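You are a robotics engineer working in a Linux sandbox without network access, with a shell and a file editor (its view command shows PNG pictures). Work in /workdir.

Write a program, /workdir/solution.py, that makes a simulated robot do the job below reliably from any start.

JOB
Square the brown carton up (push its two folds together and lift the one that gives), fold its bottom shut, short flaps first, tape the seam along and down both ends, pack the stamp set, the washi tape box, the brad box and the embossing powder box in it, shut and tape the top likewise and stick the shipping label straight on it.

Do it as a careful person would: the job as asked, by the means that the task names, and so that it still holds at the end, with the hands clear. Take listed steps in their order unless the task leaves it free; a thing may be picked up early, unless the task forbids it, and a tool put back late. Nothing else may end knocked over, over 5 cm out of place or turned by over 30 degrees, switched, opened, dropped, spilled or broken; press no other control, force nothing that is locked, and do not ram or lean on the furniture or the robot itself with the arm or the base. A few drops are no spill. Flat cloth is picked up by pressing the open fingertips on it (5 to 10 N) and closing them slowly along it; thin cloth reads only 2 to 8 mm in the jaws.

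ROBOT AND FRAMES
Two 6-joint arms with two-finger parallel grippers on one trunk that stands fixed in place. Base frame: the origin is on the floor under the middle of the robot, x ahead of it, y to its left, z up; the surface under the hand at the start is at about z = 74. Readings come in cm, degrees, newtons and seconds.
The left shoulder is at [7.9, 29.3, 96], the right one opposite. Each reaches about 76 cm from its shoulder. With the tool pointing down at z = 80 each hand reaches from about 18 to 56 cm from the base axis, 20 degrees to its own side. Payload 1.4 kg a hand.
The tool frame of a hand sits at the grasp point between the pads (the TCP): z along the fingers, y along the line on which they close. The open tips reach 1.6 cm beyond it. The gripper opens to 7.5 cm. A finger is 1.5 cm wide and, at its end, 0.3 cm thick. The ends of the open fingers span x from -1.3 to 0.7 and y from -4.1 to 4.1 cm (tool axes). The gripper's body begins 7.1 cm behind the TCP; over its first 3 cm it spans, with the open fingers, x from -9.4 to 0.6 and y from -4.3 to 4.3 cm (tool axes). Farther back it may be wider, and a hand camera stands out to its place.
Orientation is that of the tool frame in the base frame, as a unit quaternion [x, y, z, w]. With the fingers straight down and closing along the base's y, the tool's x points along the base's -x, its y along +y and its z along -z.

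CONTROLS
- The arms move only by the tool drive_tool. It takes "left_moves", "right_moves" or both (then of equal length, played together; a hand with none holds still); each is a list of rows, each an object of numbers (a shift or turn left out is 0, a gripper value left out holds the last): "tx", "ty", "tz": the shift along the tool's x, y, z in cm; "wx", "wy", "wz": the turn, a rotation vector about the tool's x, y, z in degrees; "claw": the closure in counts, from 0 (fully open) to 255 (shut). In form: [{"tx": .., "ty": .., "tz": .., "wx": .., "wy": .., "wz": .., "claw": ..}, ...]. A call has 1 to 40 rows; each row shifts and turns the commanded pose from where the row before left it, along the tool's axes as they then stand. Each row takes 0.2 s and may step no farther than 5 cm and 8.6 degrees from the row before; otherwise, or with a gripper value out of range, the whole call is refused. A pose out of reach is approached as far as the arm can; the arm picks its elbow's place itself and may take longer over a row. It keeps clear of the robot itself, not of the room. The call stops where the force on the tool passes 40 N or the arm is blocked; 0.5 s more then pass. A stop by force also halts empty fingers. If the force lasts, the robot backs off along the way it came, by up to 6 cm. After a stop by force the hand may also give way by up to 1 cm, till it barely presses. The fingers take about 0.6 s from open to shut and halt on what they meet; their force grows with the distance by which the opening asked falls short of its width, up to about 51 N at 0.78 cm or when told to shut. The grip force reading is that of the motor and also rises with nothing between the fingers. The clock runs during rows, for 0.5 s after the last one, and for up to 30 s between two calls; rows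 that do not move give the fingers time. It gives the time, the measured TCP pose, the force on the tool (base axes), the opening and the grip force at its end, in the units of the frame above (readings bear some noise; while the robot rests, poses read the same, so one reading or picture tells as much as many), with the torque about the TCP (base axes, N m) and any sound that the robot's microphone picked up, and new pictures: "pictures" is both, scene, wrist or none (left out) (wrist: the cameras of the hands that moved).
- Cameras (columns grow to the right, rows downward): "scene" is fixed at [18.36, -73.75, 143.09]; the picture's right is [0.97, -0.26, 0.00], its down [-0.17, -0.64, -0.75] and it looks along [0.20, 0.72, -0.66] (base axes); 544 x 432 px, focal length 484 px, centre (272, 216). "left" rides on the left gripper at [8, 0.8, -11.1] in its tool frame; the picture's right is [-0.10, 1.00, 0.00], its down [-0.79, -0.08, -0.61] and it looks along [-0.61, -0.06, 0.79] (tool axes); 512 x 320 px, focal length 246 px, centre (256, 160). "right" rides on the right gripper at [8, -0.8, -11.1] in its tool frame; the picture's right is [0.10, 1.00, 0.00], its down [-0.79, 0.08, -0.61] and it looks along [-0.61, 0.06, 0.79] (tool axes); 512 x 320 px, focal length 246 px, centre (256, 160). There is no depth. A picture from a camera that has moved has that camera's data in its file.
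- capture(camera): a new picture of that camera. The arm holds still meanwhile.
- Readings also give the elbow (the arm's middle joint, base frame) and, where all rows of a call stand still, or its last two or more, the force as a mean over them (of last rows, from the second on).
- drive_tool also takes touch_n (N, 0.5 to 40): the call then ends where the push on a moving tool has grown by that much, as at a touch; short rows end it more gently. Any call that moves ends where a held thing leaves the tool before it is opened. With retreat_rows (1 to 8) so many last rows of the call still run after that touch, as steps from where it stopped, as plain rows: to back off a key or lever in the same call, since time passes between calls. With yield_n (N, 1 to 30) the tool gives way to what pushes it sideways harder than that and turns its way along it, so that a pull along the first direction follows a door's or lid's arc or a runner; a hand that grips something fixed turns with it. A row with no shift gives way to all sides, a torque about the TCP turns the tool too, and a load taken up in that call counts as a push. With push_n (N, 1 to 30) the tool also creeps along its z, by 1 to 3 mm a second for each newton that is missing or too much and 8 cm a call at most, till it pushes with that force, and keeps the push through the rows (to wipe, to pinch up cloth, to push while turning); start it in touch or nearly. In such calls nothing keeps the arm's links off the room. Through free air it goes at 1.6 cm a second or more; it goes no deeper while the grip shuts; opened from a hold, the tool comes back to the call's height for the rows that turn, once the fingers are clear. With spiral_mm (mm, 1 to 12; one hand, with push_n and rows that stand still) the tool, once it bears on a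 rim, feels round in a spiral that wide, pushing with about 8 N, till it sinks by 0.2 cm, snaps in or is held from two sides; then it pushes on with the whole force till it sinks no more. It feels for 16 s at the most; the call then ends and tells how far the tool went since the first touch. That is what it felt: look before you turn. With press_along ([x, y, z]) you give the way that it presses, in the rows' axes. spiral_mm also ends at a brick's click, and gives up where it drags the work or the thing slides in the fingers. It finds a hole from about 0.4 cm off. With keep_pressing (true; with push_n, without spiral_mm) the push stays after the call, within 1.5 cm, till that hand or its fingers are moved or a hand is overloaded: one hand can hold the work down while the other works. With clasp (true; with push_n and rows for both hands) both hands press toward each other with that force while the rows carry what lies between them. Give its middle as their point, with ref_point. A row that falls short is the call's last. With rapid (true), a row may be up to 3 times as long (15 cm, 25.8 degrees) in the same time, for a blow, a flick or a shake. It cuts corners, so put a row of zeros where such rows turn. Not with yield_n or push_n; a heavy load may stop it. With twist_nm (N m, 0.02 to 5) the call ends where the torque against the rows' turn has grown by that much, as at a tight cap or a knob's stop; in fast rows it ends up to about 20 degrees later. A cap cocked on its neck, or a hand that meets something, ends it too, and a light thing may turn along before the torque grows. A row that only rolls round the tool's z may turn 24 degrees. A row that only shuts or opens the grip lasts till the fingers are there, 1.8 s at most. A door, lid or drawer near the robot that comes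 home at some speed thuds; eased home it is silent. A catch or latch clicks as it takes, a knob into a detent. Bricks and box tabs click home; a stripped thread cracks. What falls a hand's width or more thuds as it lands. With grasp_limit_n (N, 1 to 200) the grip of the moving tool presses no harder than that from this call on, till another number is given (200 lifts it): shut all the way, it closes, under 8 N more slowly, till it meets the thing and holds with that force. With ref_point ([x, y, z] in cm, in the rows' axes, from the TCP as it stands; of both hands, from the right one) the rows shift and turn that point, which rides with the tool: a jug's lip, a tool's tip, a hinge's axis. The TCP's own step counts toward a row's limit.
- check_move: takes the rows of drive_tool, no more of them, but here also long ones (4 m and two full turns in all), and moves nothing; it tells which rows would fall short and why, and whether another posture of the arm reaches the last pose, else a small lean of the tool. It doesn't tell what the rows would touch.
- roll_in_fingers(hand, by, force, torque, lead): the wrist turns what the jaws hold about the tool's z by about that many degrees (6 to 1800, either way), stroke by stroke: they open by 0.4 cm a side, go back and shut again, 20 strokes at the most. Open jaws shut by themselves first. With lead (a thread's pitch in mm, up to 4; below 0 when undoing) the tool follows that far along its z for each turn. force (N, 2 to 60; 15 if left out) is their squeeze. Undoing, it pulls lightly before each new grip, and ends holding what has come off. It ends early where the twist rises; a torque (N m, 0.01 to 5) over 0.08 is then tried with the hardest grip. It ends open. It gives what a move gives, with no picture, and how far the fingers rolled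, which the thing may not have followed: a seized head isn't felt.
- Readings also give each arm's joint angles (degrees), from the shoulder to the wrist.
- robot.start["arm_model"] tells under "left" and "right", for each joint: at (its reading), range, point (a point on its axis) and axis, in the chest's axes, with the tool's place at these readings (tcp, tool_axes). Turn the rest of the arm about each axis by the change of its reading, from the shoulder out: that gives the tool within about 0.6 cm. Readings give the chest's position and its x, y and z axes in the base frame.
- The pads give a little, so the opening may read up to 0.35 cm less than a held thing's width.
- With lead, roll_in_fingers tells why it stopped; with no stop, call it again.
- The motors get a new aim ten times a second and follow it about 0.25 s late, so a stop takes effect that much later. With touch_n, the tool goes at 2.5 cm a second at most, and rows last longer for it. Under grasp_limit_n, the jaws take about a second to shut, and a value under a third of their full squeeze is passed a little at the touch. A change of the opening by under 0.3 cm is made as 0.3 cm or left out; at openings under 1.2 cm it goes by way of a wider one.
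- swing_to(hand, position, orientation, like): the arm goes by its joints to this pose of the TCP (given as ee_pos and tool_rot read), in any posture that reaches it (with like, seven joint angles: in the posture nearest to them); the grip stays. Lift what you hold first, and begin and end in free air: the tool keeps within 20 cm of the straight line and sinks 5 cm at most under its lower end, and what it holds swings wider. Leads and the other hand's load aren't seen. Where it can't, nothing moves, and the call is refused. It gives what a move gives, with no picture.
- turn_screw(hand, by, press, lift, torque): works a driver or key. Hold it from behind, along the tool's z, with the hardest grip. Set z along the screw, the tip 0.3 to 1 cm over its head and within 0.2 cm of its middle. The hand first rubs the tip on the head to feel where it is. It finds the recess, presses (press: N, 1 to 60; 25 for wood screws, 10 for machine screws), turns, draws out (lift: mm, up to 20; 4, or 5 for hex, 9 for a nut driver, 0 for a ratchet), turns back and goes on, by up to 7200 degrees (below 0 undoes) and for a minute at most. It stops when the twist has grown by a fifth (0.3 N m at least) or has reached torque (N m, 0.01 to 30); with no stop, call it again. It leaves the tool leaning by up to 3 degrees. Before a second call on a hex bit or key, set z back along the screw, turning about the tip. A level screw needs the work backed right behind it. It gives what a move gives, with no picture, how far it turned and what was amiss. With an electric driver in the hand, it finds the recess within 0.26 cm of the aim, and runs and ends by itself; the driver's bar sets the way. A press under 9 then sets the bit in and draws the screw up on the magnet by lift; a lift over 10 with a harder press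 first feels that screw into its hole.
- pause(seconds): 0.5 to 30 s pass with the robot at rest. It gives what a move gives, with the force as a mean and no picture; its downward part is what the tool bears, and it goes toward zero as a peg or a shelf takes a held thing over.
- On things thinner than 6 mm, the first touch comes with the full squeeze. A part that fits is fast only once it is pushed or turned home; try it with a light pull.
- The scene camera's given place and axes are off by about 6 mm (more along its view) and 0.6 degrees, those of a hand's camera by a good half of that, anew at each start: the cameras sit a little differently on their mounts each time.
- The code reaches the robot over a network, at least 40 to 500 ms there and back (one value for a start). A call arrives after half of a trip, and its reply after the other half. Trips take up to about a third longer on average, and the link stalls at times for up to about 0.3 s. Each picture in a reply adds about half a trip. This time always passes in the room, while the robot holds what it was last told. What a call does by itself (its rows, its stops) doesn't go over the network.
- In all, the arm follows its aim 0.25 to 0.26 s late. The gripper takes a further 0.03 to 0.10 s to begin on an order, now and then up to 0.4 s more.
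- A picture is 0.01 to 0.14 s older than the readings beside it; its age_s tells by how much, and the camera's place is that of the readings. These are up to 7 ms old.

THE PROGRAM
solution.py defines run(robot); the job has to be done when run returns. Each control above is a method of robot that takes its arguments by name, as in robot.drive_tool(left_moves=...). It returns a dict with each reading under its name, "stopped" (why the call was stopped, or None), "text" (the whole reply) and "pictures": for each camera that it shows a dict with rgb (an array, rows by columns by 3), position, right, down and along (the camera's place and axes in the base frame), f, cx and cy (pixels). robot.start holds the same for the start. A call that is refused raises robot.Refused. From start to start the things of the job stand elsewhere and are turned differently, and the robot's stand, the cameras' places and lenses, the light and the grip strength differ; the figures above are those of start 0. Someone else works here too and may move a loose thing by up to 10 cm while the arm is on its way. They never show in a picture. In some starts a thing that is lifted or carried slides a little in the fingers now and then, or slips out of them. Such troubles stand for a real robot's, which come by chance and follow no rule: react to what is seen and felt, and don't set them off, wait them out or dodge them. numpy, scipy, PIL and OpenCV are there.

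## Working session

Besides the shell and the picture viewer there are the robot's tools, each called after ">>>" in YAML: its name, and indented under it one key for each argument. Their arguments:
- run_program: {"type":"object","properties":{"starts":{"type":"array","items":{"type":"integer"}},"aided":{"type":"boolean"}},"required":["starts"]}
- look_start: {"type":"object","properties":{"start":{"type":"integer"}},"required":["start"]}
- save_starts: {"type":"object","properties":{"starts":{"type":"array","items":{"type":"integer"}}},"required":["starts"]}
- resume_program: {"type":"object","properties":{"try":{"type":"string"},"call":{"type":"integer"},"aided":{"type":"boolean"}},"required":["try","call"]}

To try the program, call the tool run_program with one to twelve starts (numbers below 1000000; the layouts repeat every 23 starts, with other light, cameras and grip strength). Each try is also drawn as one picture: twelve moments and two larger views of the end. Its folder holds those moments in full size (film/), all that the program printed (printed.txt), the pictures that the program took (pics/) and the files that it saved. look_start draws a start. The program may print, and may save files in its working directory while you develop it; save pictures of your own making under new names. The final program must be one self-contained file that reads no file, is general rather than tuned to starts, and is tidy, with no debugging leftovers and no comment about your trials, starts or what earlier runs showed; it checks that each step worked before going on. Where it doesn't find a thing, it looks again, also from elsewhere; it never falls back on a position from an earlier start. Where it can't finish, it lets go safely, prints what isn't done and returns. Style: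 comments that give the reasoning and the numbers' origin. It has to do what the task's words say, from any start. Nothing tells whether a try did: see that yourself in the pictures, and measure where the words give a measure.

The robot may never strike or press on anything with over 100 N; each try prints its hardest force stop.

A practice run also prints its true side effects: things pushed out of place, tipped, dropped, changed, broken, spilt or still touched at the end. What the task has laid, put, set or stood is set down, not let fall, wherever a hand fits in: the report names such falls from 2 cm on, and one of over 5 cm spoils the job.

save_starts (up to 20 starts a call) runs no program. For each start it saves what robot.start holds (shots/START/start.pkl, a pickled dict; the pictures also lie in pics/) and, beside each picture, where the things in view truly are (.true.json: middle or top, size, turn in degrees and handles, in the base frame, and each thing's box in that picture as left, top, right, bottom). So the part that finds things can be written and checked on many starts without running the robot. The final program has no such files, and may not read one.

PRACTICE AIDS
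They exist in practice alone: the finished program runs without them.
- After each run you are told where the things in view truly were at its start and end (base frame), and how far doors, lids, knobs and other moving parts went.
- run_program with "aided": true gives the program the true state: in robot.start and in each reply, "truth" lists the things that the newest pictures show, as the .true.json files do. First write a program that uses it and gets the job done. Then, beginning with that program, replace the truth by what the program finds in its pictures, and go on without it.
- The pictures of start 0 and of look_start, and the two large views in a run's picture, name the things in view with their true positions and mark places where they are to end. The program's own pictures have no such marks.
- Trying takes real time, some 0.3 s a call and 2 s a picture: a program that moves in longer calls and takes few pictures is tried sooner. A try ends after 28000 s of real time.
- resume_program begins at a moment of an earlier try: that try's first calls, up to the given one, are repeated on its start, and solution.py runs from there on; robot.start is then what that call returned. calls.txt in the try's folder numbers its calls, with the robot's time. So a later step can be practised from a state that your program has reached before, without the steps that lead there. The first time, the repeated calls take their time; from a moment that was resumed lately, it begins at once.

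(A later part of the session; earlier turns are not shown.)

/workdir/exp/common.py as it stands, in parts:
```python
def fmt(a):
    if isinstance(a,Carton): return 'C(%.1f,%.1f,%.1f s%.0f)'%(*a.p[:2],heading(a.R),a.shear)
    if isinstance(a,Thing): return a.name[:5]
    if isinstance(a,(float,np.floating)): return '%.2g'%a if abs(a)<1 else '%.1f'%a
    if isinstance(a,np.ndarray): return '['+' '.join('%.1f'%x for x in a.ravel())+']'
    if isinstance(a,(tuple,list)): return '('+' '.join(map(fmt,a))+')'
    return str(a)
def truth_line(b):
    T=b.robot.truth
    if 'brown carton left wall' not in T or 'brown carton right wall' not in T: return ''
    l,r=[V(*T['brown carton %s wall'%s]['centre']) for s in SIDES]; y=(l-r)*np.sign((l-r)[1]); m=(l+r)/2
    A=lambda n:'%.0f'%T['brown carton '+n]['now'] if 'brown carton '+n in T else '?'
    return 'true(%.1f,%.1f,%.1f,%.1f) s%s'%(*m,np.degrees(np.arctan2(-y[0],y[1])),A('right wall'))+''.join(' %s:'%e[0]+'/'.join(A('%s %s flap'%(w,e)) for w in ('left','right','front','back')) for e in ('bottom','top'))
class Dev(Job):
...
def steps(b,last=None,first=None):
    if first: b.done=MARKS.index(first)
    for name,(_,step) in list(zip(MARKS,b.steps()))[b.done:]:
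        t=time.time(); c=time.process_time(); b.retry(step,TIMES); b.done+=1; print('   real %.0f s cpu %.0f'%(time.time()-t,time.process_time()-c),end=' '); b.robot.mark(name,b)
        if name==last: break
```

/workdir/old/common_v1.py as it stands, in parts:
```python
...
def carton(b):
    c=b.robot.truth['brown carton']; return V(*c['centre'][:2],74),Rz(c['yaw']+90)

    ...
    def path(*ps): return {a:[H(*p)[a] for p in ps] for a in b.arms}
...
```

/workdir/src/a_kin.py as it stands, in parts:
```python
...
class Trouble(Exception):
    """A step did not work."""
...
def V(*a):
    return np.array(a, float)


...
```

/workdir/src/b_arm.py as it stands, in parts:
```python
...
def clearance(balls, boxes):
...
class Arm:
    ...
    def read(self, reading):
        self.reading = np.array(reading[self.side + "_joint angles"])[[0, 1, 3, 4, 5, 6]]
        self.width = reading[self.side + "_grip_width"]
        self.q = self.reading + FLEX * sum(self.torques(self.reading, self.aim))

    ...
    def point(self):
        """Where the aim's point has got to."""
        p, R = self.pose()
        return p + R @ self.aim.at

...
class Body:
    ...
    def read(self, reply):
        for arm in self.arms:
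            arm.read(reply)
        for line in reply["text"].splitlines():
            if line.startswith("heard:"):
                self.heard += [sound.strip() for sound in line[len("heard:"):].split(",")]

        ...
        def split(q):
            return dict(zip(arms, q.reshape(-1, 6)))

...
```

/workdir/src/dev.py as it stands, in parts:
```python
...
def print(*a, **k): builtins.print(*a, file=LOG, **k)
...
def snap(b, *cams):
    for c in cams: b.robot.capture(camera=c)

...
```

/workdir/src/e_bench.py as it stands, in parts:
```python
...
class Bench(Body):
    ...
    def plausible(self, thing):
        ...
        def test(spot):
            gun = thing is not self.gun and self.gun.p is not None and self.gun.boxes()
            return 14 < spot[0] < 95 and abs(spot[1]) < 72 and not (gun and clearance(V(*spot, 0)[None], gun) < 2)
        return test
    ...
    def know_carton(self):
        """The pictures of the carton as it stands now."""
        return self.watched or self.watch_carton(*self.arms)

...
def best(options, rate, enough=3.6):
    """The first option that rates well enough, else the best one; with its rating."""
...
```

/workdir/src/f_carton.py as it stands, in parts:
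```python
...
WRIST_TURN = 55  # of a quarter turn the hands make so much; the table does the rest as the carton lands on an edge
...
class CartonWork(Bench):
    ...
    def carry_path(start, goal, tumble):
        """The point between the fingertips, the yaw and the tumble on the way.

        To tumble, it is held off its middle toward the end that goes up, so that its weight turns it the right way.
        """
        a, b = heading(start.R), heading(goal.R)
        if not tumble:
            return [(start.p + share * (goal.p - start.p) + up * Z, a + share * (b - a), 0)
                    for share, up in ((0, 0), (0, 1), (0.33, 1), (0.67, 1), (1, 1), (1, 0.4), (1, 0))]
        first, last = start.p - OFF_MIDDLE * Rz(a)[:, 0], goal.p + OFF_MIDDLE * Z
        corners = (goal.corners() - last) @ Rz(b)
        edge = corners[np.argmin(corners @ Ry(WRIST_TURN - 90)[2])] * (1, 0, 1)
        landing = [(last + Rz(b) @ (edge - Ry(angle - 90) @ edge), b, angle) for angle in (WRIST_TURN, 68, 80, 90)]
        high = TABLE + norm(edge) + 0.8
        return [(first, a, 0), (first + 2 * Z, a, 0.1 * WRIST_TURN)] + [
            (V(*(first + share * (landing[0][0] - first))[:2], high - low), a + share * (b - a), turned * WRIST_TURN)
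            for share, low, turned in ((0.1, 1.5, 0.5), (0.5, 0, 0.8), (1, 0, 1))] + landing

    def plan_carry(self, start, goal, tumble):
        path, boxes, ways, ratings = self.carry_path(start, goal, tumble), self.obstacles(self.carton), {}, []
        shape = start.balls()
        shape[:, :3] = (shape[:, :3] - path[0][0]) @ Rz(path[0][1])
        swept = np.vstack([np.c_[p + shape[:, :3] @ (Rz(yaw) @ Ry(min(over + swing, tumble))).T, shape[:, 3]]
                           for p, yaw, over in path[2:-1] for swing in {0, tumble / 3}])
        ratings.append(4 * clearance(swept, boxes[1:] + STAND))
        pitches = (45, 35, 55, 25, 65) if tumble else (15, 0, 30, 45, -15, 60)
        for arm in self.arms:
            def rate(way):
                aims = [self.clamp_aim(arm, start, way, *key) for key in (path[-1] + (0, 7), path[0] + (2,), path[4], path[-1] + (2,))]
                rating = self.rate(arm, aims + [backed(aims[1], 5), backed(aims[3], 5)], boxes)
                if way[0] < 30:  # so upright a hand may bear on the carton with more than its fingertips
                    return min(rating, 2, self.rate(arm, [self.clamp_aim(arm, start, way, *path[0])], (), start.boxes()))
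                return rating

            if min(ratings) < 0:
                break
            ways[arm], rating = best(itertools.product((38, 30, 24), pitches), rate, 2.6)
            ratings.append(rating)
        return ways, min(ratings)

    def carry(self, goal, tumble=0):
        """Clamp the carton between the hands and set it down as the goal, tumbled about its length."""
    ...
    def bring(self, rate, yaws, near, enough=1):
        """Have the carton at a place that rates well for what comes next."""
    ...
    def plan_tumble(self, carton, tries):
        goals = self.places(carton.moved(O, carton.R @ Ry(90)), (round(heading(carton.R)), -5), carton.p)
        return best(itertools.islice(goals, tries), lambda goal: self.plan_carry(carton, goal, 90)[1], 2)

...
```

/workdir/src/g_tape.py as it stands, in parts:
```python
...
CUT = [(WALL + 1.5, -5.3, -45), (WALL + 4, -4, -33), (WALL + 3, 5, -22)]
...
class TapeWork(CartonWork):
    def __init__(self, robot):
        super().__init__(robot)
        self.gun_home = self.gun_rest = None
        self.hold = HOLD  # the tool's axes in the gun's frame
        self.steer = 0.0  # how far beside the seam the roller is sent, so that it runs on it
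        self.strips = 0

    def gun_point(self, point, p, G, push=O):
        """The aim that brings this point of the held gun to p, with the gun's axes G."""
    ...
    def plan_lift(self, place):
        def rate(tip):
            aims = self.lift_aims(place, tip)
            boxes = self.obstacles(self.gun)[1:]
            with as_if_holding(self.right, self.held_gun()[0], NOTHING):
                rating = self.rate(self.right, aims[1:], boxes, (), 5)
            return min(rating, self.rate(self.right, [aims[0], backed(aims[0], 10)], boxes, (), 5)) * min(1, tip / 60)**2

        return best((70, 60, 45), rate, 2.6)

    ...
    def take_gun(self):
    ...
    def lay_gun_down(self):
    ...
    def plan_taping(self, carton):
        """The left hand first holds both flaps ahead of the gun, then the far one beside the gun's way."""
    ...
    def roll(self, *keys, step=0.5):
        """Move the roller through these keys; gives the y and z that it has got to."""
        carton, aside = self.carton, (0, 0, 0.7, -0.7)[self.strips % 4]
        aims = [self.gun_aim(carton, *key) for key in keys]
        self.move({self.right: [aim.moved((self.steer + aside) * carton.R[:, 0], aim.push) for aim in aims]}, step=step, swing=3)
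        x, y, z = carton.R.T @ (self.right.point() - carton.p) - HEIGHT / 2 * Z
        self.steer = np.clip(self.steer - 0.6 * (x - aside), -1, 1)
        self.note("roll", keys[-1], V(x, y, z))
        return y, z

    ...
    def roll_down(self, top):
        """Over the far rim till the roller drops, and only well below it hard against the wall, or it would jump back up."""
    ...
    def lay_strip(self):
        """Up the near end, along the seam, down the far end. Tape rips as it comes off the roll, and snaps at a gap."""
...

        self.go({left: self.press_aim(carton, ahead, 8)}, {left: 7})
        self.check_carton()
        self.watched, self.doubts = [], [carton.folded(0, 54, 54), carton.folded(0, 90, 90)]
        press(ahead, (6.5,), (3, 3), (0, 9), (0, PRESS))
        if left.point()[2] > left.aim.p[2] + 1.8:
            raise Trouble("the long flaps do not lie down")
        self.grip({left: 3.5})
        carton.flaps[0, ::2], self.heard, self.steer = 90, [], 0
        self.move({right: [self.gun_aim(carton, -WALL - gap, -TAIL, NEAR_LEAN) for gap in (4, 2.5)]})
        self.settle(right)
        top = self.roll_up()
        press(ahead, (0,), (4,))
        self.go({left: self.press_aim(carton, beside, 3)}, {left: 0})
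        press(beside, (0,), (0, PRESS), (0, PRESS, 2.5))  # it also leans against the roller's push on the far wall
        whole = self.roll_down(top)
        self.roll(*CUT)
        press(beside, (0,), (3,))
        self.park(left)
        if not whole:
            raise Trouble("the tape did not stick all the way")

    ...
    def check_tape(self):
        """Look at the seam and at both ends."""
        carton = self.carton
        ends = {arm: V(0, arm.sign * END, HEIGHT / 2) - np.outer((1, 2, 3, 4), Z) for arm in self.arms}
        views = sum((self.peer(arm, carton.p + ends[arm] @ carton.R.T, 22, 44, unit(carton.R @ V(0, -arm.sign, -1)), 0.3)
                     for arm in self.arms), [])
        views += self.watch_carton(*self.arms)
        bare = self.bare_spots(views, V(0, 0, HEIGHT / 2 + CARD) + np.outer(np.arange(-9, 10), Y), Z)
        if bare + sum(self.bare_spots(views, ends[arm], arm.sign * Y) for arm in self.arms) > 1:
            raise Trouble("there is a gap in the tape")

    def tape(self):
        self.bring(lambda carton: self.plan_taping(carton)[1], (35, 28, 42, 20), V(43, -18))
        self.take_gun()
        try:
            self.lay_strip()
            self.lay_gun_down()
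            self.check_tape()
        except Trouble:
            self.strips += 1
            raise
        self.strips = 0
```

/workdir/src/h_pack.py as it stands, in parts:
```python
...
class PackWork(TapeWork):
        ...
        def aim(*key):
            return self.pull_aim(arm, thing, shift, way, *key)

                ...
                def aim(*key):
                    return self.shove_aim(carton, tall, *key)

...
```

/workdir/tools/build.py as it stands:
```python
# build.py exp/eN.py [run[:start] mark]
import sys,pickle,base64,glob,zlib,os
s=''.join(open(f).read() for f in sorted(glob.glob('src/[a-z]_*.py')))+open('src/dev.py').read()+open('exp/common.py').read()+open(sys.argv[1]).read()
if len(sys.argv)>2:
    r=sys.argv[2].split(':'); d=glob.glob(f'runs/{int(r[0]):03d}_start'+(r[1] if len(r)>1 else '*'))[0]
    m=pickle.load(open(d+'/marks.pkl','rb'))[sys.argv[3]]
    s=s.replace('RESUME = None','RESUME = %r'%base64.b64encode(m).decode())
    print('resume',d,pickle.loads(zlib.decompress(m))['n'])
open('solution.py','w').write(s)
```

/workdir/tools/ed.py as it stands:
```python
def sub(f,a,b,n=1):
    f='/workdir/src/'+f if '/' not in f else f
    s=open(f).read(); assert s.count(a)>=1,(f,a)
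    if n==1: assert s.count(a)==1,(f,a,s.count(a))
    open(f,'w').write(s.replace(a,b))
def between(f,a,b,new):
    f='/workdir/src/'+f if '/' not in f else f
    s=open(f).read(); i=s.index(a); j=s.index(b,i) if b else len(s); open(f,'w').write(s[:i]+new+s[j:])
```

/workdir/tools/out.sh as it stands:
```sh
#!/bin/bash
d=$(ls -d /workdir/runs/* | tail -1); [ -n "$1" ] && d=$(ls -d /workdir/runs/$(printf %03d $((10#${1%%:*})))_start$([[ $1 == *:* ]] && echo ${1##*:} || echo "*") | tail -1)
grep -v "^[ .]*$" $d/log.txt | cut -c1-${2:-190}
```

```bash
cd /workdir && cat > /tmp/e.py <<'EOF'
exec(open('tools/ed.py').read())
f='src/e_bench.py'
sub(f,"""            return 14 < spot[0] < 95 and abs(spot[1]) < 72 and not (gun and clearance(V(*spot, 0)[None], gun) < 2)""",
"""            side = 72 if thing.p is None else 95  # once found, a thing may roll off when it slips
            return 14 < spot[0] < 95 and abs(spot[1]) < side and not (gun and clearance(V(*spot, 0)[None], gun) < 2)""")
f='src/g_tape.py'
sub(f,"return best((70, 60, 45), rate, 2.6)","return best((60, 52, 45), rate, 2.6)  # tipped by more than 64 degrees, it would not fall back flat if it slipped")
sub(f,"        self.strips = 0\n\n    def gun_point","        self.strips, self.strip_laid = 0, False\n\n    def gun_point")
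between(f,"    def tape(self):","        self.strips = 0",'''    def tape(self):
        if not self.strip_laid:
            self.bring(lambda carton: self.plan_taping(carton)[1], (35, 28, 42, 20), V(43, -18))
            self.take_gun()
            self.lay_strip()
            self.lay_gun_down()
        self.check_tape()
''')
sub(f,"        self.check_tape()\n        self.strips = 0","        self.check_tape()\n        self.strips, self.strip_laid = 0, False")
sub(f,"""        carton.flaps[0, ::2], self.heard, self.steer = 90, [], 0
""","""        carton.flaps[0, ::2], self.heard, self.steer = 90, [], 0
        self.strips += 1
""")
sub(f,"carton, aside = self.carton, (0, 0, 0.7, -0.7)[self.strips % 4]","carton, aside = self.carton, (-0.7, 0, 0, 0.7)[self.strips % 4]  # a third and fourth strip try beside the first")
sub(f,"""        whole = self.roll_down(top)
        self.roll(*CUT)
""","""        whole = self.roll_down(top)
        self.roll(*CUT)
        self.strip_laid = whole
""")
sub(f,"""            raise Trouble("there is a gap in the tape")""","""            self.strip_laid = False
            raise Trouble("there is a gap in the tape")""")
EOF
python /tmp/e.py; tail -12 src/g_tape.py; for s in 9 11 17; do echo == $s; tools/out.sh 111:$s 170 | grep -B4 "Trying again" | grep -v "^#.* pair" | cut -c1-170 | head -44; done
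```

```text
        if bare + sum(self.bare_spots(views, ends[arm], arm.sign * Y) for arm in self.arms) > 1:
            self.strip_laid = False
            raise Trouble("there is a gap in the tape")

    def tape(self):
        if not self.strip_laid:
            self.bring(lambda carton: self.plan_taping(carton)[1], (35, 28, 42, 20), V(43, -18))
            self.take_gun()
            self.lay_strip()
            self.lay_gun_down()
        self.check_tape()
        self.strips, self.strip_laid = 0, False
== 9
#205 check C(39.6,-22.8,9.2 s97) 0.3 1 
#207 clamp 20.6 ((38 25) (24 65)) [0.1 -0.1 0.1] [-0.2 0.0 -0.1] 
#208 carried true(31.1,-26.1,87.6,6.2) s82 b:1/-0/1/1 t:0/1/0/1
#209 carried true(39.2,-24.5,87.0,7.3) s86 b:1/-0/1/1 t:0/2/0/1
Trying again: the carton does not stand on its end
--
Trying again: the flaps jam
--
#742 slot brad  [-0.0 -0.4 1.3] 
#744 slot brad  [-0.0 -0.3 1.3] 
#747 slot brad  [0.5 -0.1 1.3] 
#750 slot brad  [-0.1 -0.3 1.4] 
Trying again: the brad box does not go down
--
#797 slot brad  [-0.1 -0.4 1.4] 
#800 slot brad  [0.0 -0.3 1.5] 
#803 slot brad  [0.3 -0.3 1.4] 
#806 slot brad  [0.5 -0.5 1.6] 
Trying again: the brad box does not go down
--
#846 slot brad  [0.3 -0.4 1.4] 
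#848 slot brad  [0.3 -0.3 1.4] 
#851 slot brad  [0.0 -0.3 1.8] 
#854 slot brad  [-0.0 -0.3 1.6] 
Trying again: the brad box does not go down
--
#882 confirm brad  [-0.1 -0.3 0.7] 1 
#890 seize brad  4.1 [0.2 -0.0 0.1] 
#894 watch C(37.1,-28.9,15.0 s90) 0.25 [0.0 -27.0 0.0 -27.0] true(38.1,-28.9,79.0,15.4) s87 b:-24/-26/-0/-1 t:90/90/90/90
   >>#899 ['stopped in row 7 (right hand): the force on the tool passed its limit at 40 N (the readings are from after the stop); the commanded pose is now the measured o
Trying again: stopped in row 7 (right hand): the force on the tool passed its limit at 40 N (the readings are from after the stop); the commanded pose is now the measured
--
#966 slot brad  [-0.2 -0.2 1.7] 
#968 slot brad  [-0.0 -0.1 1.7] 
#970 slot brad  [-0.1 -0.2 1.8] 
#972 slot brad  [0.1 -0.2 1.7] 
Trying again: the brad box does not go down
== 11
#547 slot brad  [0.1 -0.7 1.6] 
#549 slot brad  [0.1 -0.7 1.5] 
#552 slot brad  [0.5 -0.1 3.3] 
#554 slot brad  [0.1 -0.7 1.6] 
Trying again: the brad box does not go down
--
#713 slot brad  [0.2 -0.6 1.6] 
#718 slot brad  [0.1 -0.6 1.6] 
#722 slot brad  [0.4 -0.1 2.9] 
#724 slot brad  [0.4 -0.6 1.6] 
Trying again: the brad box does not go down
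--
#818 slot brad  [0.4 -0.5 1.6] 
#822 slot brad  [0.7 -0.5 1.4] 
#826 slot brad  [0.5 -0.2 2.5] 
#829 slot brad  [0.3 -0.4 1.4] 
Trying again: the brad box does not go down
--
#1208 flat true(37.0,-26.0,79.0,14.2) s88 b:90/90/90/90 t:96/90/90/90
   >>#1209 ['stopped in row 1 (left hand): the arm was blocked (hand on something outside); the commanded pose is now the measured one']
Trying again: stopped in row 1 (left hand): the arm was blocked (hand on something outside); the commanded pose is now the measured one
== 17
   real 41 s cpu 5 MARK stamp 474 t 974.3
#477 relay washi [44.9 16.4 -76.3] 102 8 (left ((0 0 0) 4.0) ([39.5 8.5 -90.0] 0)) 4.0 
#480 confirm washi [-0.1 0.2 -0.4] 0.82 
#484 seize washi 0 [0.1 -0.1 -0.2] 
Trying again: missed the washi tape box
--
Trying again: the flaps jam
--
   >>#803 ['stopped in row 1 (left hand): the arm was blocked (hand on something outside); the commanded pose is now the measured one']
Trying again: stopped in row 1 (left hand): the arm was blocked (hand on something outside); the commanded pose is now the measured one
```

```bash
cd /workdir && tools/out.sh 111:9 150 | sed -n '/MARK square/,/MARK up/p' | grep -v "check\|followed" | cut -c1-150 | head -90
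```

```text
   real 108 s cpu 25 MARK square 99 t 213.4
#99 bring -0.24 C(42.0,-20.0,-5.0 s92) 3.2 
#108 clamp 20.2 ((38 15) (38 15)) [0.2 -0.2 0.3] [-0.4 0.2 -0.5] 
#109 carried true(43.1,-19.9,82.1,-5.1) s89 b:1/-0/0/-0 t:0/-0/0/0
#110 carried true(43.2,-20.1,81.7,-5.1) s88 b:1/-0/0/-0 t:0/-0/0/0
#117 watch C(42.2,-20.0,-4.5 s89) 0.33 [0.0 0.0 0.0 0.0] true(43.1,-20.1,81.4,-4.8) s88 b:1/-0/0/-0 t:0/-0/0/0
#125 clamp 20.4 ((38 45) (38 65)) [0.1 -0.1 0.2] [-0.2 0.2 -0.2] 
#126 carried true(32.6,-19.5,87.8,-2.8) s88 b:1/-0/0/-0 t:0/-0/0/0
#127 carried true(40.6,-20.1,86.7,-0.0) s83 b:1/-0/0/-0 t:0/-0/0/0
#134 watch C(39.8,-21.4,7.0 s97) 0.32 [0.0 0.0 0.0 0.0] true(40.8,-21.4,81.3,6.8) s83 b:1/-0/0/-0 t:0/-0/0/1
#141 clamp 20.6 ((38 25) (30 65)) [0.2 0.0 0.2] [-0.2 0.1 -0.2] 
#142 carried true(30.4,-23.2,88.0,2.5) s83 b:1/-0/0/-0 t:0/-0/0/1
#143 carried true(38.5,-22.0,86.8,-3.5) s70 b:1/-0/0/-0 t:0/1/0/1
#150 watch C(37.7,-21.4,2.6 s81) 0.39 [0.0 0.0 0.0 0.0] true(38.7,-21.4,81.2,2.5) s78 b:1/-0/1/1 t:0/1/0/1
#158 clamp 20.6 ((38 35) (38 65)) [0.2 0.1 0.1] [-0.2 0.2 -0.0] 
#159 carried true(30.6,-20.8,87.7,2.8) s85 b:1/-0/1/1 t:0/1/0/1
#160 carried true(38.8,-20.1,86.8,3.4) s83 b:1/-0/1/1 t:0/1/0/1
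#167 watch C(38.5,-21.4,12.2 s97) 0.35 [0.0 0.0 0.0 0.0] true(39.5,-21.4,81.3,12.5) s84 b:1/-0/1/1 t:0/1/0/1
#175 clamp 20.6 ((30 25) (30 65)) [0.1 0.0 0.0] [-0.2 0.1 -0.0] 
#176 carried true(31.0,-24.2,87.7,7.3) s83 b:1/-0/1/1 t:0/1/0/1
#177 carried true(39.2,-22.5,86.9,7.3) s81 b:1/-0/1/1 t:0/1/0/1
#184 watch C(40.4,-21.6,0.4 s84) 0.37 [0.0 0.0 0.0 0.0] true(41.5,-21.6,81.3,0.3) s82 b:1/-0/1/1 t:0/1/0/1
#191 clamp 20.5 ((38 45) (38 65)) [0.1 -0.0 0.1] [-0.4 0.2 -0.1] 
#192 carried true(30.8,-22.2,87.6,0.8) s85 b:1/-0/1/1 t:0/1/0/1
#193 carried true(39.0,-22.1,86.9,2.0) s84 b:1/-0/1/1 t:0/1/0/1
#200 watch C(39.3,-23.1,10.5 s97) 0.39 [0.0 0.0 0.0 0.0] true(40.4,-23.2,81.3,10.5) s84 b:1/-0/1/1 t:0/1/0/1
#207 clamp 20.6 ((38 25) (24 65)) [0.1 -0.1 0.1] [-0.2 0.0 -0.1] 
#208 carried true(31.1,-26.1,87.6,6.2) s82 b:1/-0/1/1 t:0/1/0/1
#209 carried true(39.2,-24.5,87.0,7.3) s86 b:1/-0/1/1 t:0/2/0/1
Trying again: the carton does not stand on its end
#219 watch C(42.3,-24.3,9.4 s86) 0.41 [0.0 0.0 0.0 0.0] true(43.2,-24.4,81.3,9.3) s85 b:1/0/1/1 t:0/1/0/1
#219 bring -0.35 C(42.0,-20.0,-5.0 s86) 3.2 
#228 clamp 20.6 ((38 15) (38 15)) [0.0 -0.0 0.1] [-0.2 0.1 -0.3] 
#229 carried true(43.0,-20.2,82.3,-4.8) s84 b:1/0/1/1 t:0/1/0/1
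#230 carried true(43.1,-20.2,81.5,-4.5) s85 b:1/0/1/1 t:0/1/0/1
#237 watch C(41.9,-20.0,-4.0 s86) 0.34 [0.0 0.0 0.0 0.0] true(43.1,-20.2,81.3,-4.5) s85 b:1/0/1/1 t:0/1/0/1
#246 clamp 20.4 ((38 55) (38 65)) [0.1 -0.1 0.1] [-0.2 0.2 -0.0] 
#247 carried true(32.6,-19.6,87.5,-4.2) s89 b:1/0/1/1 t:0/1/0/1
#248 carried true(41.0,-20.1,87.1,-1.4) s85 b:1/0/1/1 t:0/1/0/1
#255 watch C(40.6,-20.7,5.9 s97) 0.37 [0.0 0.0 0.0 0.0] true(41.6,-20.9,81.3,5.6) s84 b:1/0/1/1 t:0/1/0/1
#263 clamp 20.5 ((38 35) (30 65)) [0.1 -0.0 -0.0] [-0.4 0.1 -0.5] 
#264 carried true(31.4,-21.1,87.3,3.9) s86 b:1/0/1/1 t:0/1/0/1
#265 carried true(39.9,-20.6,87.2,4.5) s87 b:1/0/1/1 t:0/1/0/1
#272 watch C(41.4,-20.4,0.9 s89) 0.38 [0.0 0.0 0.0 0.0] true(42.4,-20.3,81.3,0.6) s85 b:1/0/1/1 t:0/1/0/1
#282 clamp 20.5 ((38 45) (38 65)) [0.1 0.0 -0.1] [-0.4 0.2 -0.3] 
#283 carried true(32.9,-20.5,87.5,1.1) s89 b:1/0/1/1 t:0/1/1/1
#284 carried true(41.5,-20.3,87.2,3.1) s88 b:1/0/1/1 t:0/1/1/1
#291 watch C(41.5,-20.7,9.9 s94) 0.38 [0.0 0.0 0.0 0.0] true(42.4,-20.9,81.3,10.2) s88 b:1/0/1/1 t:0/1/1/1
#298 clamp 20.5 ((38 25) (30 65)) [0.0 0.0 -0.1] [-0.3 0.2 -0.3] 
#299 carried true(33.1,-21.9,87.4,8.4) s87 b:1/0/1/1 t:0/1/1/1
#300 carried true(43.2,-20.2,85.9,8.8) s88 b:1/0/2/1 t:0/1/1/1
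#307 watch C(42.2,-20.0,9.1 s91) 0.45 [0.0 0.0 0.0 0.0] true(43.2,-20.2,85.9,8.8) s88 b:1/0/2/0 t:0/1/1/1
   real 581 s cpu 165 MARK up 307 t 745.2
```

```bash
cd /workdir && cat > exp/p2.py <<'EOF'
FAILS=0
def tilt(b,tag):
    snap(b,'scene'); T=b.robot.truth; best=None
    fresh={t['name']:t for t in b.robot.log[-1]['truth']}
    for w in ('left','right','front','back'):
        pts={k:V(*fresh[n]['centre']) for k,n in (('t','brown carton %s top flap'%w),('b','brown carton %s bottom flap'%w),('w','brown carton %s wall'%w)) if n in fresh}
        if len(pts)>=2:
            d=pts.get('b',pts.get('w'))-pts.get('t',pts.get('w')); best=np.degrees(np.arctan2(d[2],-d[0])); break
    print('#%d'%b.robot.n,tag,'theta',best and round(best),truth_line(b)[:34],'tips',fmt(b.left.point()),fmt(b.right.point()),'aim',fmt((b.left.aim.p+b.right.aim.p)/2))
old=Dev.move
def move(s,paths,*a,**k):
    import sys
    if sys._getframe(1).f_code.co_name=='carry' and s.split and isinstance(paths[s.left],list):
        for i in range(len(paths[s.left])):
            old(s,{arm:p[i] for arm,p in paths.items()},*a,**k); tilt(s,'key')
    else: old(s,paths,*a,**k)
Dev.move=move
def main(b):
    b.split=False
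    b.know_carton()
    b.bring(lambda carton: b.plan_tumble(carton, 2)[1], (-5, -15, 5), V(40, -14))
    b.split=True
    b.carry(b.plan_tumble(b.carton, 12)[0], 90)
    b.know_carton()
EOF
python tools/build.py exp/p2.py 111:9 square
```

```text
resume runs/111_start9 99
```

>>> resume_program:
  try: "111_start9"
  call: 99
  aided: true

```text
start 9: the program ran to its end; ended at 295 s after 57 calls; force stops 0; side effects: tape gun was pushed out of place; picture: runs/116_start9/film.png
truly, at the start (base frame, cm): brown carton middle [52.9, -17.0, 74.2], turned -89.0 degrees; stamp set middle [37.0, -3.0, 75.5], turned 129.0 degrees; brown carton inside top [48.7, -17.1, 81.3], turned -89.0 degrees; washi tape box middle [41.7, 8.1, 75.9], turned 13.0 degrees; brad box middle [51.3, 1.0, 75.2], turned -9.0 degrees; embossing powder box middle [53.3, 9.1, 75.7], turned -30.0 degrees; shipping label middle [66.5, 7.7, 81.5], turned -89.0 degrees; brown carton left bottom flap middle [44.9, -14.2, 74.8], turned to 0.0 degrees (shut 90.0, open 0.0); brown carton front bottom flap middle [44.6, -17.2, 74.2], turned to 0.0 degrees (shut 90.0, open 0.0); brown carton back bottom flap middle [44.9, -31.2, 75.1], turned to 0.0 degrees (shut 90.0, open 0.0); brown carton left wall middle [52.9, -14.0, 74.8], turned to 2.0 degrees (shut 90.0, open 0.0); brown carton right bottom flap middle [45.4, -34.2, 74.4], turned to -0.0 degrees (shut 90.0, open 0.0); brown carton back wall middle [53.3, -31.0, 75.1], turned to 178.0 degrees (shut 90.0, open 0.0); brown carton right wall middle [53.4, -34.0, 74.4], turned to 2.0 degrees (shut 90.0, open 0.0); brown carton left top flap middle [60.8, -13.8, 74.8], turned to 0.0 degrees (shut 90.0, open 0.0);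 brown carton front top flap middle [61.3, -16.8, 74.2], turned to 0.0 degrees (shut 90.0, open 0.0)
truly, at the end (base frame, cm): brown carton middle [41.1, -20.4, 88.5], turned -86.0 degrees; stamp set middle [37.0, -3.0, 75.5], turned 129.0 degrees; washi tape box middle [41.7, 8.1, 75.9], turned 13.0 degrees; brad box middle [51.3, 1.0, 75.2], turned -9.0 degrees; embossing powder box middle [53.3, 9.1, 75.7], turned -30.0 degrees; shipping label middle [66.5, 7.7, 81.5], turned -89.0 degrees; brown carton front top flap middle [32.7, -21.0, 88.4], turned to 0.3 degrees (shut 90.0, open 0.0); brown carton left top flap middle [32.4, -11.6, 81.3], turned to 0.0 degrees (shut 90.0, open 0.0); brown carton front bottom flap middle [49.4, -19.9, 88.5], turned to 0.1 degrees (shut 90.0, open 0.0); brown carton left wall middle [40.4, -11.0, 81.3], turned to 84.0 degrees (shut 90.0, open 0.0); brown carton right top flap middle [33.9, -31.9, 81.3], turned to -0.0 degrees (shut 90.0, open 0.0); brown carton right wall middle [41.8, -31.3, 81.3], turned to 84.0 degrees (shut 90.0, open 0.0); brown carton left bottom flap middle [48.4, -10.5, 81.3], turned to 1.3 degrees (shut 90.0, open 0.0); brown carton right bottom flap middle [49.8, -30.8, 81.4], turned to -0.0 degrees (shut 90.0, open 0.0); brown carton back top flap middle [32.8, -22.5, 74.2], turned to 1.3 degrees (shut 90.0, open 0.0); brown carton back wall middle [41.2, -21.9, 74.2], turned to 96.0 degrees (shut 90.0, open 0.0)
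truly, parts that move: brown carton left bottom flap turns from 90 (shut) to 0 (open) degrees: 0 at the start, 0 to 3 on the way, 1.3 at the end; brown carton front bottom flap turns from 90 (shut) to 0 (open) degrees: 0 at the start, 0 to 0.1 on the way, 0.1 at the end; brown carton back bottom flap turns from 90 (shut) to 0 (open) degrees: 0 at the start, -0.5 to 0 on the way, -0.3 at the end; brown carton left wall turns from 90 (shut) to 0 (open) degrees: 2 at the start, 2 to 135 on the way, 84 at the end; brown carton right bottom flap turns from 90 (shut) to 0 (open) degrees: -0 at the start, -0 to -0 on the way, -0 at the end; brown carton back wall turns from 90 (shut) to 0 (open) degrees: 178 at the start, 45 to 178 on the way, 96 at the end; brown carton right wall turns from 90 (shut) to 0 (open) degrees: 2 at the start, 2 to 135 on the way, 84 at the end; brown carton left top flap turns from 90 (shut) to 0 (open) degrees: 0 at the start, 0 to 0 on the way, 0 at the end
```

```bash
cd /workdir && tools/out.sh 116:9 170 | tail -22
```

```text
#109 clamp 20.1 ((38 15) (38 15)) [0.2 -0.3 0.3] [-0.5 0.3 -0.4] 
#110 carried true(43.0,-19.9,81.9,-5.7) s91 b:1/-0/0/-0 t:0/-0/0/0
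#111 carried true(43.0,-20.0,81.4,-5.9) s92 b:1/-0/0/-0 t:0/-0/0/0
#118 watch C(42.1,-19.9,-5.5 s92) 0.32 [0.0 0.0 0.0 0.0] true(43.0,-20.1,81.4,-5.6) s92 b:1/-0/0/-0 t:0/-0/0/0
#123 check C(41.9,-20.0,-5.3 s92) 0.26 0.98 
#127 key theta 0.0 true(43.0,-20.1,81.4,-5.6) s92 b:1 tips [40.0 -9.4 81.1] [37.9 -29.9 81.7] aim [38.9 -19.6 81.3]
#129 key theta 0.0 true(43.0,-20.1,81.4,-5.9) s90 b:1 tips [40.0 -9.5 81.2] [37.8 -29.8 81.5] aim [38.9 -19.6 81.3]
#129 clamp 20.4 ((38 55) (38 65)) [0.1 -0.2 0.3] [-0.2 0.1 -0.2] 
#131 key theta 5 true(42.9,-20.1,82.8,-5.6) s88 b:1 tips [39.8 -9.4 82.5] [37.8 -29.7 83.6] aim [38.9 -19.6 83.3]
#133 key theta 40 true(41.8,-20.1,87.8,-5.3) s87 b:1 tips [39.2 -9.2 89.1] [37.3 -29.7 90.5] aim [38.3 -19.6 90.0]
#135 key theta 102 true(36.2,-19.6,87.8,-4.5) s88 b:1 tips [36.2 -9.0 90.9] [34.7 -29.5 91.9] aim [35.5 -19.4 91.5]
#137 key theta 110 true(32.6,-19.4,87.9,-3.9) s88 b:1 tips [33.0 -9.0 91.4] [31.6 -29.4 91.7] aim [32.1 -19.1 91.5]
#137 carried true(32.6,-19.4,87.9,-3.9) s88 b:1/-0/0/-0 t:0/-0/0/0
#139 key theta 106 true(32.6,-19.5,87.3,-2.8) s86 b:1 tips [32.8 -9.0 90.7] [31.5 -29.5 91.0] aim [32.1 -19.1 90.7]
#141 key theta 118 true(35.5,-19.6,87.8,-2.0) s85 b:1 tips [36.3 -9.3 90.6] [35.2 -29.6 90.8] aim [35.8 -19.5 90.9]
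#143 key theta 131 true(38.5,-19.9,87.6,-1.7) s85 b:1 tips [39.7 -9.6 89.9] [38.8 -29.9 90.2] aim [39.3 -19.8 90.3]
#145 key theta 142 true(40.9,-20.1,86.9,-2.0) s85 b:1 tips [42.5 -9.8 88.9] [41.4 -30.0 89.2] aim [42.0 -20.0 89.3]
#145 carried true(40.9,-20.1,86.9,-2.0) s85 b:1/-0/0/-0 t:0/-0/0/0
#147 key theta 180 true(41.1,-21.1,81.3,3.9) s84 b:1/ tips [42.8 -9.4 89.2] [41.7 -30.5 89.2] aim [42.0 -20.0 89.3]
#149 key theta 180 true(41.1,-21.1,81.3,3.9) s84 b:1/ tips [42.7 -7.1 88.7] [41.1 -32.9 89.3] aim [42.0 -20.0 89.3]
#151 key theta 180 true(41.1,-21.1,81.3,3.9) s84 b:1/ tips [43.2 -4.0 92.8] [40.2 -35.9 93.0] aim [41.7 -20.0 93.2]
#156 watch C(40.1,-21.0,4.0 s97) 0.34 [0.0 0.0 0.0 0.0] true(41.1,-21.1,81.3,3.9) s84 b:1/-0/0/-0 t:0/-0/0/1
```

```bash
cd /workdir && python - <<'EOF'
import glob,re,numpy as np
for f in sorted(glob.glob('runs/1[01][0-9]_start*/log.txt')):
    L=open(f).read().split('\n'); out=[]
    for i,l in enumerate(L):
        if 'carried' in l and 'carried' in L[i+1]:
            a,b=[[float(x) for x in re.search(r'true\(([^)]*)\)',k)[1].split(',')] for k in (l,L[i+1])]
            if b[0]-a[0]>3 and 'b:9' not in l and abs(b[2]-85.9)<1.5 and a[2]>b[2]+0.2 and 't:9' not in l:
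                c=(a[0]-b[0]+10)/3.2; out.append('%.0f(z%.1f>%.1f %s)'%(np.degrees(np.arccos(np.clip(c,-1,1))),a[2],b[2],re.search(r'\(\(.*\)\)',L[i-1])[0] if '((' in L[i-1] else ''))
    if out: print(f.split('/')[1],*out[:3])
EOF
```

```text
100_start13 77(z87.8>85.9 ((38 45) (47 65)))
100_start15 58(z88.1>85.9 ((38 55) (38 45)))
100_start2 66(z88.0>85.9 ((38 55) (30 65)))
100_start5 74(z88.3>85.9 ((38 55) (38 65)))
101_start0 66(z88.0>85.9 ((38 35) (47 65)))
101_start14 90(z88.0>85.9 ((47 45) (30 65)))
101_start3 79(z87.9>85.9 ((38 55) (47 65)))
101_start8 76(z88.2>86.0 ((38 55) (47 65)))
107_start1 68(z88.2>85.9 ((38 35) (38 65)))
107_start4 64(z88.2>85.9 ((38 55) (38 65)))
107_start6 66(z88.2>85.9 ((38 25) (38 65)))
107_start7 68(z87.8>85.9 ((38 25) (38 65)))
111_start10 64(z88.0>85.9 ((38 45) (30 65)))
111_start11 62(z88.1>85.9 ((30 25) (30 65)))
111_start12 66(z88.1>85.9 ((38 45) (38 65)))
111_start16 68(z88.2>85.9 ((38 55) (38 65)))
111_start17 60(z88.3>85.9 ((38 45) (30 65)))
111_start18 81(z88.0>85.9 ((38 55) (24 65)))
111_start19 70(z88.1>85.9 ((38 45) (38 55)))
111_start9 51(z87.8>86.7 ((38 45) (38 65))) 54(z88.0>86.8 ((38 25) (30 65))) 56(z87.7>86.8 ((38 35) (38 65)))
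```

```bash
cd /workdir && cat > /tmp/e.py <<'EOF'
exec(open('tools/ed.py').read())
f='src/f_carton.py'
sub(f,"""        return [(first, a, 0), (first + 2 * Z, a, 0.1 * WRIST_TURN)] + [
            (V(*(first + share * (landing[0][0] - first))[:2], high - low), a + share * (b - a), turned * WRIST_TURN)
            for share, low, turned in ((0.1, 1.5, 0.5), (0.5, 0, 0.8), (1, 0, 1))] + landing
""","""        # It leaves the table slowly, when the hands have all but turned; else it would swing past upright.
        return [(first, a, 0)] + [
            (V(*(first + share * (landing[0][0] - first))[:2], high - low), a + share * (b - a), turned * WRIST_TURN)
            for share, low, turned in ((0.05, 2.6, 0.35), (0.1, 0.9, 0.9), (0.3, 0, 1), (1, 0, 1))] + landing
""")
sub(f,"for p, yaw, over in path[2:-1] for swing","for p, yaw, over in path[1:-1] for swing")
EOF
python /tmp/e.py; python tools/build.py exp/p2.py 111:9 square
```

```text
resume runs/111_start9 99
```

>>> resume_program:
  try: "111_start9"
  call: 99
  aided: true

```text
start 9: the program ran to its end; ended at 301 s after 59 calls; force stops 0; side effects: tape gun was pushed out of place; picture: runs/117_start9/film.png
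truly, at the start (base frame, cm): brown carton middle [52.9, -17.0, 74.2], turned -89.0 degrees; stamp set middle [37.0, -3.0, 75.5], turned 129.0 degrees; brown carton inside top [48.7, -17.1, 81.3], turned -89.0 degrees; washi tape box middle [41.7, 8.1, 75.9], turned 13.0 degrees; brad box middle [51.3, 1.0, 75.2], turned -9.0 degrees; embossing powder box middle [53.3, 9.1, 75.7], turned -30.0 degrees; shipping label middle [66.5, 7.7, 81.5], turned -89.0 degrees; brown carton left bottom flap middle [44.9, -14.2, 74.8], turned to 0.0 degrees (shut 90.0, open 0.0); brown carton front bottom flap middle [44.6, -17.2, 74.2], turned to 0.0 degrees (shut 90.0, open 0.0); brown carton back bottom flap middle [44.9, -31.2, 75.1], turned to 0.0 degrees (shut 90.0, open 0.0); brown carton left wall middle [52.9, -14.0, 74.8], turned to 2.0 degrees (shut 90.0, open 0.0); brown carton right bottom flap middle [45.4, -34.2, 74.4], turned to -0.0 degrees (shut 90.0, open 0.0); brown carton back wall middle [53.3, -31.0, 75.1], turned to 178.0 degrees (shut 90.0, open 0.0); brown carton right wall middle [53.4, -34.0, 74.4], turned to 2.0 degrees (shut 90.0, open 0.0); brown carton left top flap middle [60.8, -13.8, 74.8], turned to 0.0 degrees (shut 90.0, open 0.0); brown carton front top flap middle [61.3, -16.8, 74.2], turned to 0.0 degrees (shut 90.0, open 0.0)
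truly, at the end (base frame, cm): brown carton middle [36.2, -19.7, 85.9], turned -92.0 degrees; stamp set middle [37.0, -3.0, 75.5], turned 129.0 degrees; brown carton inside top [43.4, -19.9, 90.1], turned -92.0 degrees; washi tape box middle [41.7, 8.1, 75.9], turned 13.0 degrees; brad box middle [51.3, 1.0, 75.2], turned -9.0 degrees; embossing powder box middle [53.3, 9.1, 75.7], turned -30.0 degrees; shipping label middle [66.5, 7.7, 81.5], turned -89.0 degrees; brown carton front bottom flap middle [36.2, -19.7, 94.3], turned to 0.0 degrees (shut 90.0, open 0.0); brown carton left bottom flap middle [43.7, -10.3, 93.9], turned to 1.4 degrees (shut 90.0, open 0.0); brown carton right bottom flap middle [43.1, -30.6, 93.9], turned to -0.0 degrees (shut 90.0, open 0.0); brown carton left wall middle [43.7, -10.2, 85.9], turned to 86.2 degrees (shut 90.0, open 0.0); brown carton back bottom flap middle [50.6, -21.0, 94.3], turned to -0.5 degrees (shut 90.0, open 0.0); brown carton right wall middle [43.1, -30.6, 85.9], turned to 86.2 degrees (shut 90.0, open 0.0); brown carton back wall middle [50.5, -21.0, 85.9], turned to 93.8 degrees (shut 90.0, open 0.0); brown carton left top flap middle [43.7, -10.2, 77.9], turned to 0.0 degrees (shut 90.0, open 0.0); brown carton front top flap middle [36.2, -19.7, 77.5], turned to 0.3 degrees (shut 90.0, open 0.0)
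truly, parts that move: brown carton left bottom flap turns from 90 (shut) to 0 (open) degrees: 0 at the start, 0 to 1.4 on the way, 1.4 at the end; brown carton front bottom flap turns from 90 (shut) to 0 (open) degrees: 0 at the start, 0 to 0 on the way, 0 at the end; brown carton back bottom flap turns from 90 (shut) to 0 (open) degrees: 0 at the start, -0.5 to 0 on the way, -0.5 at the end; brown carton left wall turns from 90 (shut) to 0 (open) degrees: 2 at the start, 2 to 91.6 on the way, 86.2 at the end; brown carton right bottom flap turns from 90 (shut) to 0 (open) degrees: -0 at the start, -0 to -0 on the way, -0 at the end; brown carton back wall turns from 90 (shut) to 0 (open) degrees: 178 at the start, 88.4 to 178 on the way, 93.8 at the end; brown carton right wall turns from 90 (shut) to 0 (open) degrees: 2 at the start, 2 to 91.6 on the way, 86.2 at the end; brown carton left top flap turns from 90 (shut) to 0 (open) degrees: 0 at the start, 0 to 0 on the way, 0 at the end
```

```bash
cd /workdir && tools/out.sh 117:9 170 | tail -16
```

```text
#131 clamp 20.3 ((38 55) (38 65)) [0.1 -0.2 0.1] [-0.3 0.2 -0.3] 
#133 key theta 31 true(42.5,-20.1,87.0,-4.8) s87 b:1 tips [39.3 -9.4 87.9] [37.6 -29.7 89.2] aim [38.5 -19.7 88.9]
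#135 key theta 53 true(41.7,-20.1,88.0,-3.9) s88 b:1 tips [38.9 -9.4 90.3] [37.6 -29.9 90.9] aim [38.2 -19.7 90.6]
#137 key theta 104 true(37.6,-19.7,87.4,-3.6) s88 b:1 tips [37.6 -9.2 91.1] [36.3 -29.6 91.8] aim [36.8 -19.6 91.5]
#139 key theta 97 true(33.2,-19.4,87.2,-3.7) s88 b:1 tips [32.7 -8.8 90.7] [31.4 -29.2 91.9] aim [32.1 -19.1 91.5]
#139 carried true(33.2,-19.4,87.2,-3.7) s88 b:1/-0/0/-0 t:0/-0/0/0
#141 key theta 92 true(33.4,-19.4,86.3,-2.8) s87 b:1 tips [32.5 -8.8 89.9] [31.4 -29.3 90.9] aim [32.1 -19.1 90.7]
#143 key theta 92 true(37.2,-19.8,86.5,-2.3) s86 b:1 tips [36.3 -9.2 90.1] [35.3 -29.6 90.8] aim [35.8 -19.5 90.9]
#145 key theta 90 true(40.8,-20.0,86.0,-2.2) s86 b:1 tips [39.8 -9.6 89.8] [38.8 -29.9 90.2] aim [39.3 -19.8 90.3]
#147 key theta 90 true(43.4,-20.4,85.9,-1.7) s86 b:1 tips [42.2 -10.0 89.5] [41.6 -30.3 89.2] aim [42.0 -20.0 89.3]
#147 carried true(43.4,-20.4,85.9,-1.7) s86 b:1/-0/0/-0 t:0/-0/0/0
#149 key theta 90 true(43.4,-20.4,85.9,-1.7) s86 b:1 tips [42.7 -9.7 89.4] [41.6 -30.5 89.2] aim [42.0 -20.0 89.3]
#151 key theta 90 true(43.4,-20.4,85.9,-1.7) s86 b:1 tips [42.8 -7.1 88.6] [41.2 -32.8 89.4] aim [42.0 -20.0 89.3]
#153 key theta 90 true(43.4,-20.4,85.9,-1.7) s86 b:1 tips [43.0 -4.1 92.6] [40.3 -35.8 93.3] aim [41.7 -20.0 93.2]
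#158 watch C(42.2,-20.1,-1.9 s87) 0.39 [0.0 0.0 0.0 0.0] true(43.4,-20.4,85.9,-1.7) s86 b:1/-0/0/-0 t:0/-0/0/0
#158 followed stamp [35.9 -2.7 -49.3] 
```

```bash
cd /workdir && cat > exp/r3.py <<'EOF'
FAILS=3
def main(b):
    b.strip_laid=False; b.fails=0
    steps(b)
EOF
python tools/build.py exp/r3.py 111:19 shut2
```

```text
resume runs/111_start19 955
```

>>> resume_program:
  try: "111_start19"
  call: 955
  aided: true

```text
start 19: the program ran to its end; ended at 2099 s after 153 calls; force stops 0; side effects: none; picture: runs/118_start19/film.png
truly, at the start (base frame, cm): stamp set middle [41.1, 0.3, 75.5], turned -62.0 degrees; brown carton inside top [38.3, -15.8, 81.3], turned -90.0 degrees; washi tape box middle [35.0, 10.3, 75.9], turned 0.0 degrees; brad box middle [51.6, 3.4, 75.2], turned 120.0 degrees; embossing powder box middle [59.3, -6.8, 75.7], turned 103.0 degrees; shipping label middle [61.0, 6.2, 81.5], turned -90.0 degrees; brown carton back bottom flap middle [34.1, -29.7, 75.1], turned to 0.0 degrees (shut 90.0, open 0.0); brown carton front bottom flap middle [34.1, -15.8, 74.2], turned to 0.0 degrees (shut 90.0, open 0.0); brown carton left bottom flap middle [34.5, -12.7, 74.8], turned to 0.0 degrees (shut 90.0, open 0.0); brown carton right bottom flap middle [34.5, -32.8, 74.4], turned to -0.0 degrees (shut 90.0, open 0.0); brown carton back wall middle [42.5, -29.7, 75.1], turned to 178.0 degrees (shut 90.0, open 0.0); brown carton left wall middle [42.5, -12.7, 74.8], turned to 2.0 degrees (shut 90.0, open 0.0); brown carton right wall middle [42.5, -32.8, 74.4], turned to 2.0 degrees (shut 90.0, open 0.0); brown carton back top flap middle [50.9, -29.7, 75.1], turned to 0.0 degrees (shut 90.0, open 0.0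); brown carton front top flap middle [50.9, -15.8, 74.2], turned to 0.0 degrees (shut 90.0, open 0.0); brown carton left top flap middle [50.5, -12.7, 74.8], turned to 0.0 degrees (shut 90.0, open 0.0)
truly, at the end (base frame, cm): brown carton middle [48.6, -18.2, 79.0], turned -55.0 degrees; shipping label middle [43.3, -23.0, 84.0], turned -145.0 degrees; brown carton back wall middle [37.1, -26.9, 79.0], turned to 92.4 degrees (shut 90.0, open 0.0)
truly, parts that move: brown carton back bottom flap turns from 90 (shut) to 0 (open) degrees: 0 at the start, -2.4 to 90.6 on the way, 90 at the end; brown carton front bottom flap turns from 90 (shut) to 0 (open) degrees: 0 at the start, -2.8 to 90.5 on the way, 90 at the end; brown carton left bottom flap turns from 90 (shut) to 0 (open) degrees: 0 at the start, 0 to 158 on the way, 89.7 at the end; brown carton right bottom flap turns from 90 (shut) to 0 (open) degrees: -0 at the start, -0 to 163.9 on the way, 89.7 at the end; brown carton back wall turns from 90 (shut) to 0 (open) degrees: 178 at the start, 45 to 178 on the way, 92.4 at the end; brown carton left wall turns from 90 (shut) to 0 (open) degrees: 2 at the start, 2 to 135 on the way, 87.6 at the end; brown carton right wall turns from 90 (shut) to 0 (open) degrees: 2 at the start, 2 to 135 on the way, 87.6 at the end; brown carton back top flap turns from 90 (shut) to 0 (open) degrees: 0 at the start, 0 to 90.4 on the way, 90.2 at the end
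recover in taped2 # 1029
```

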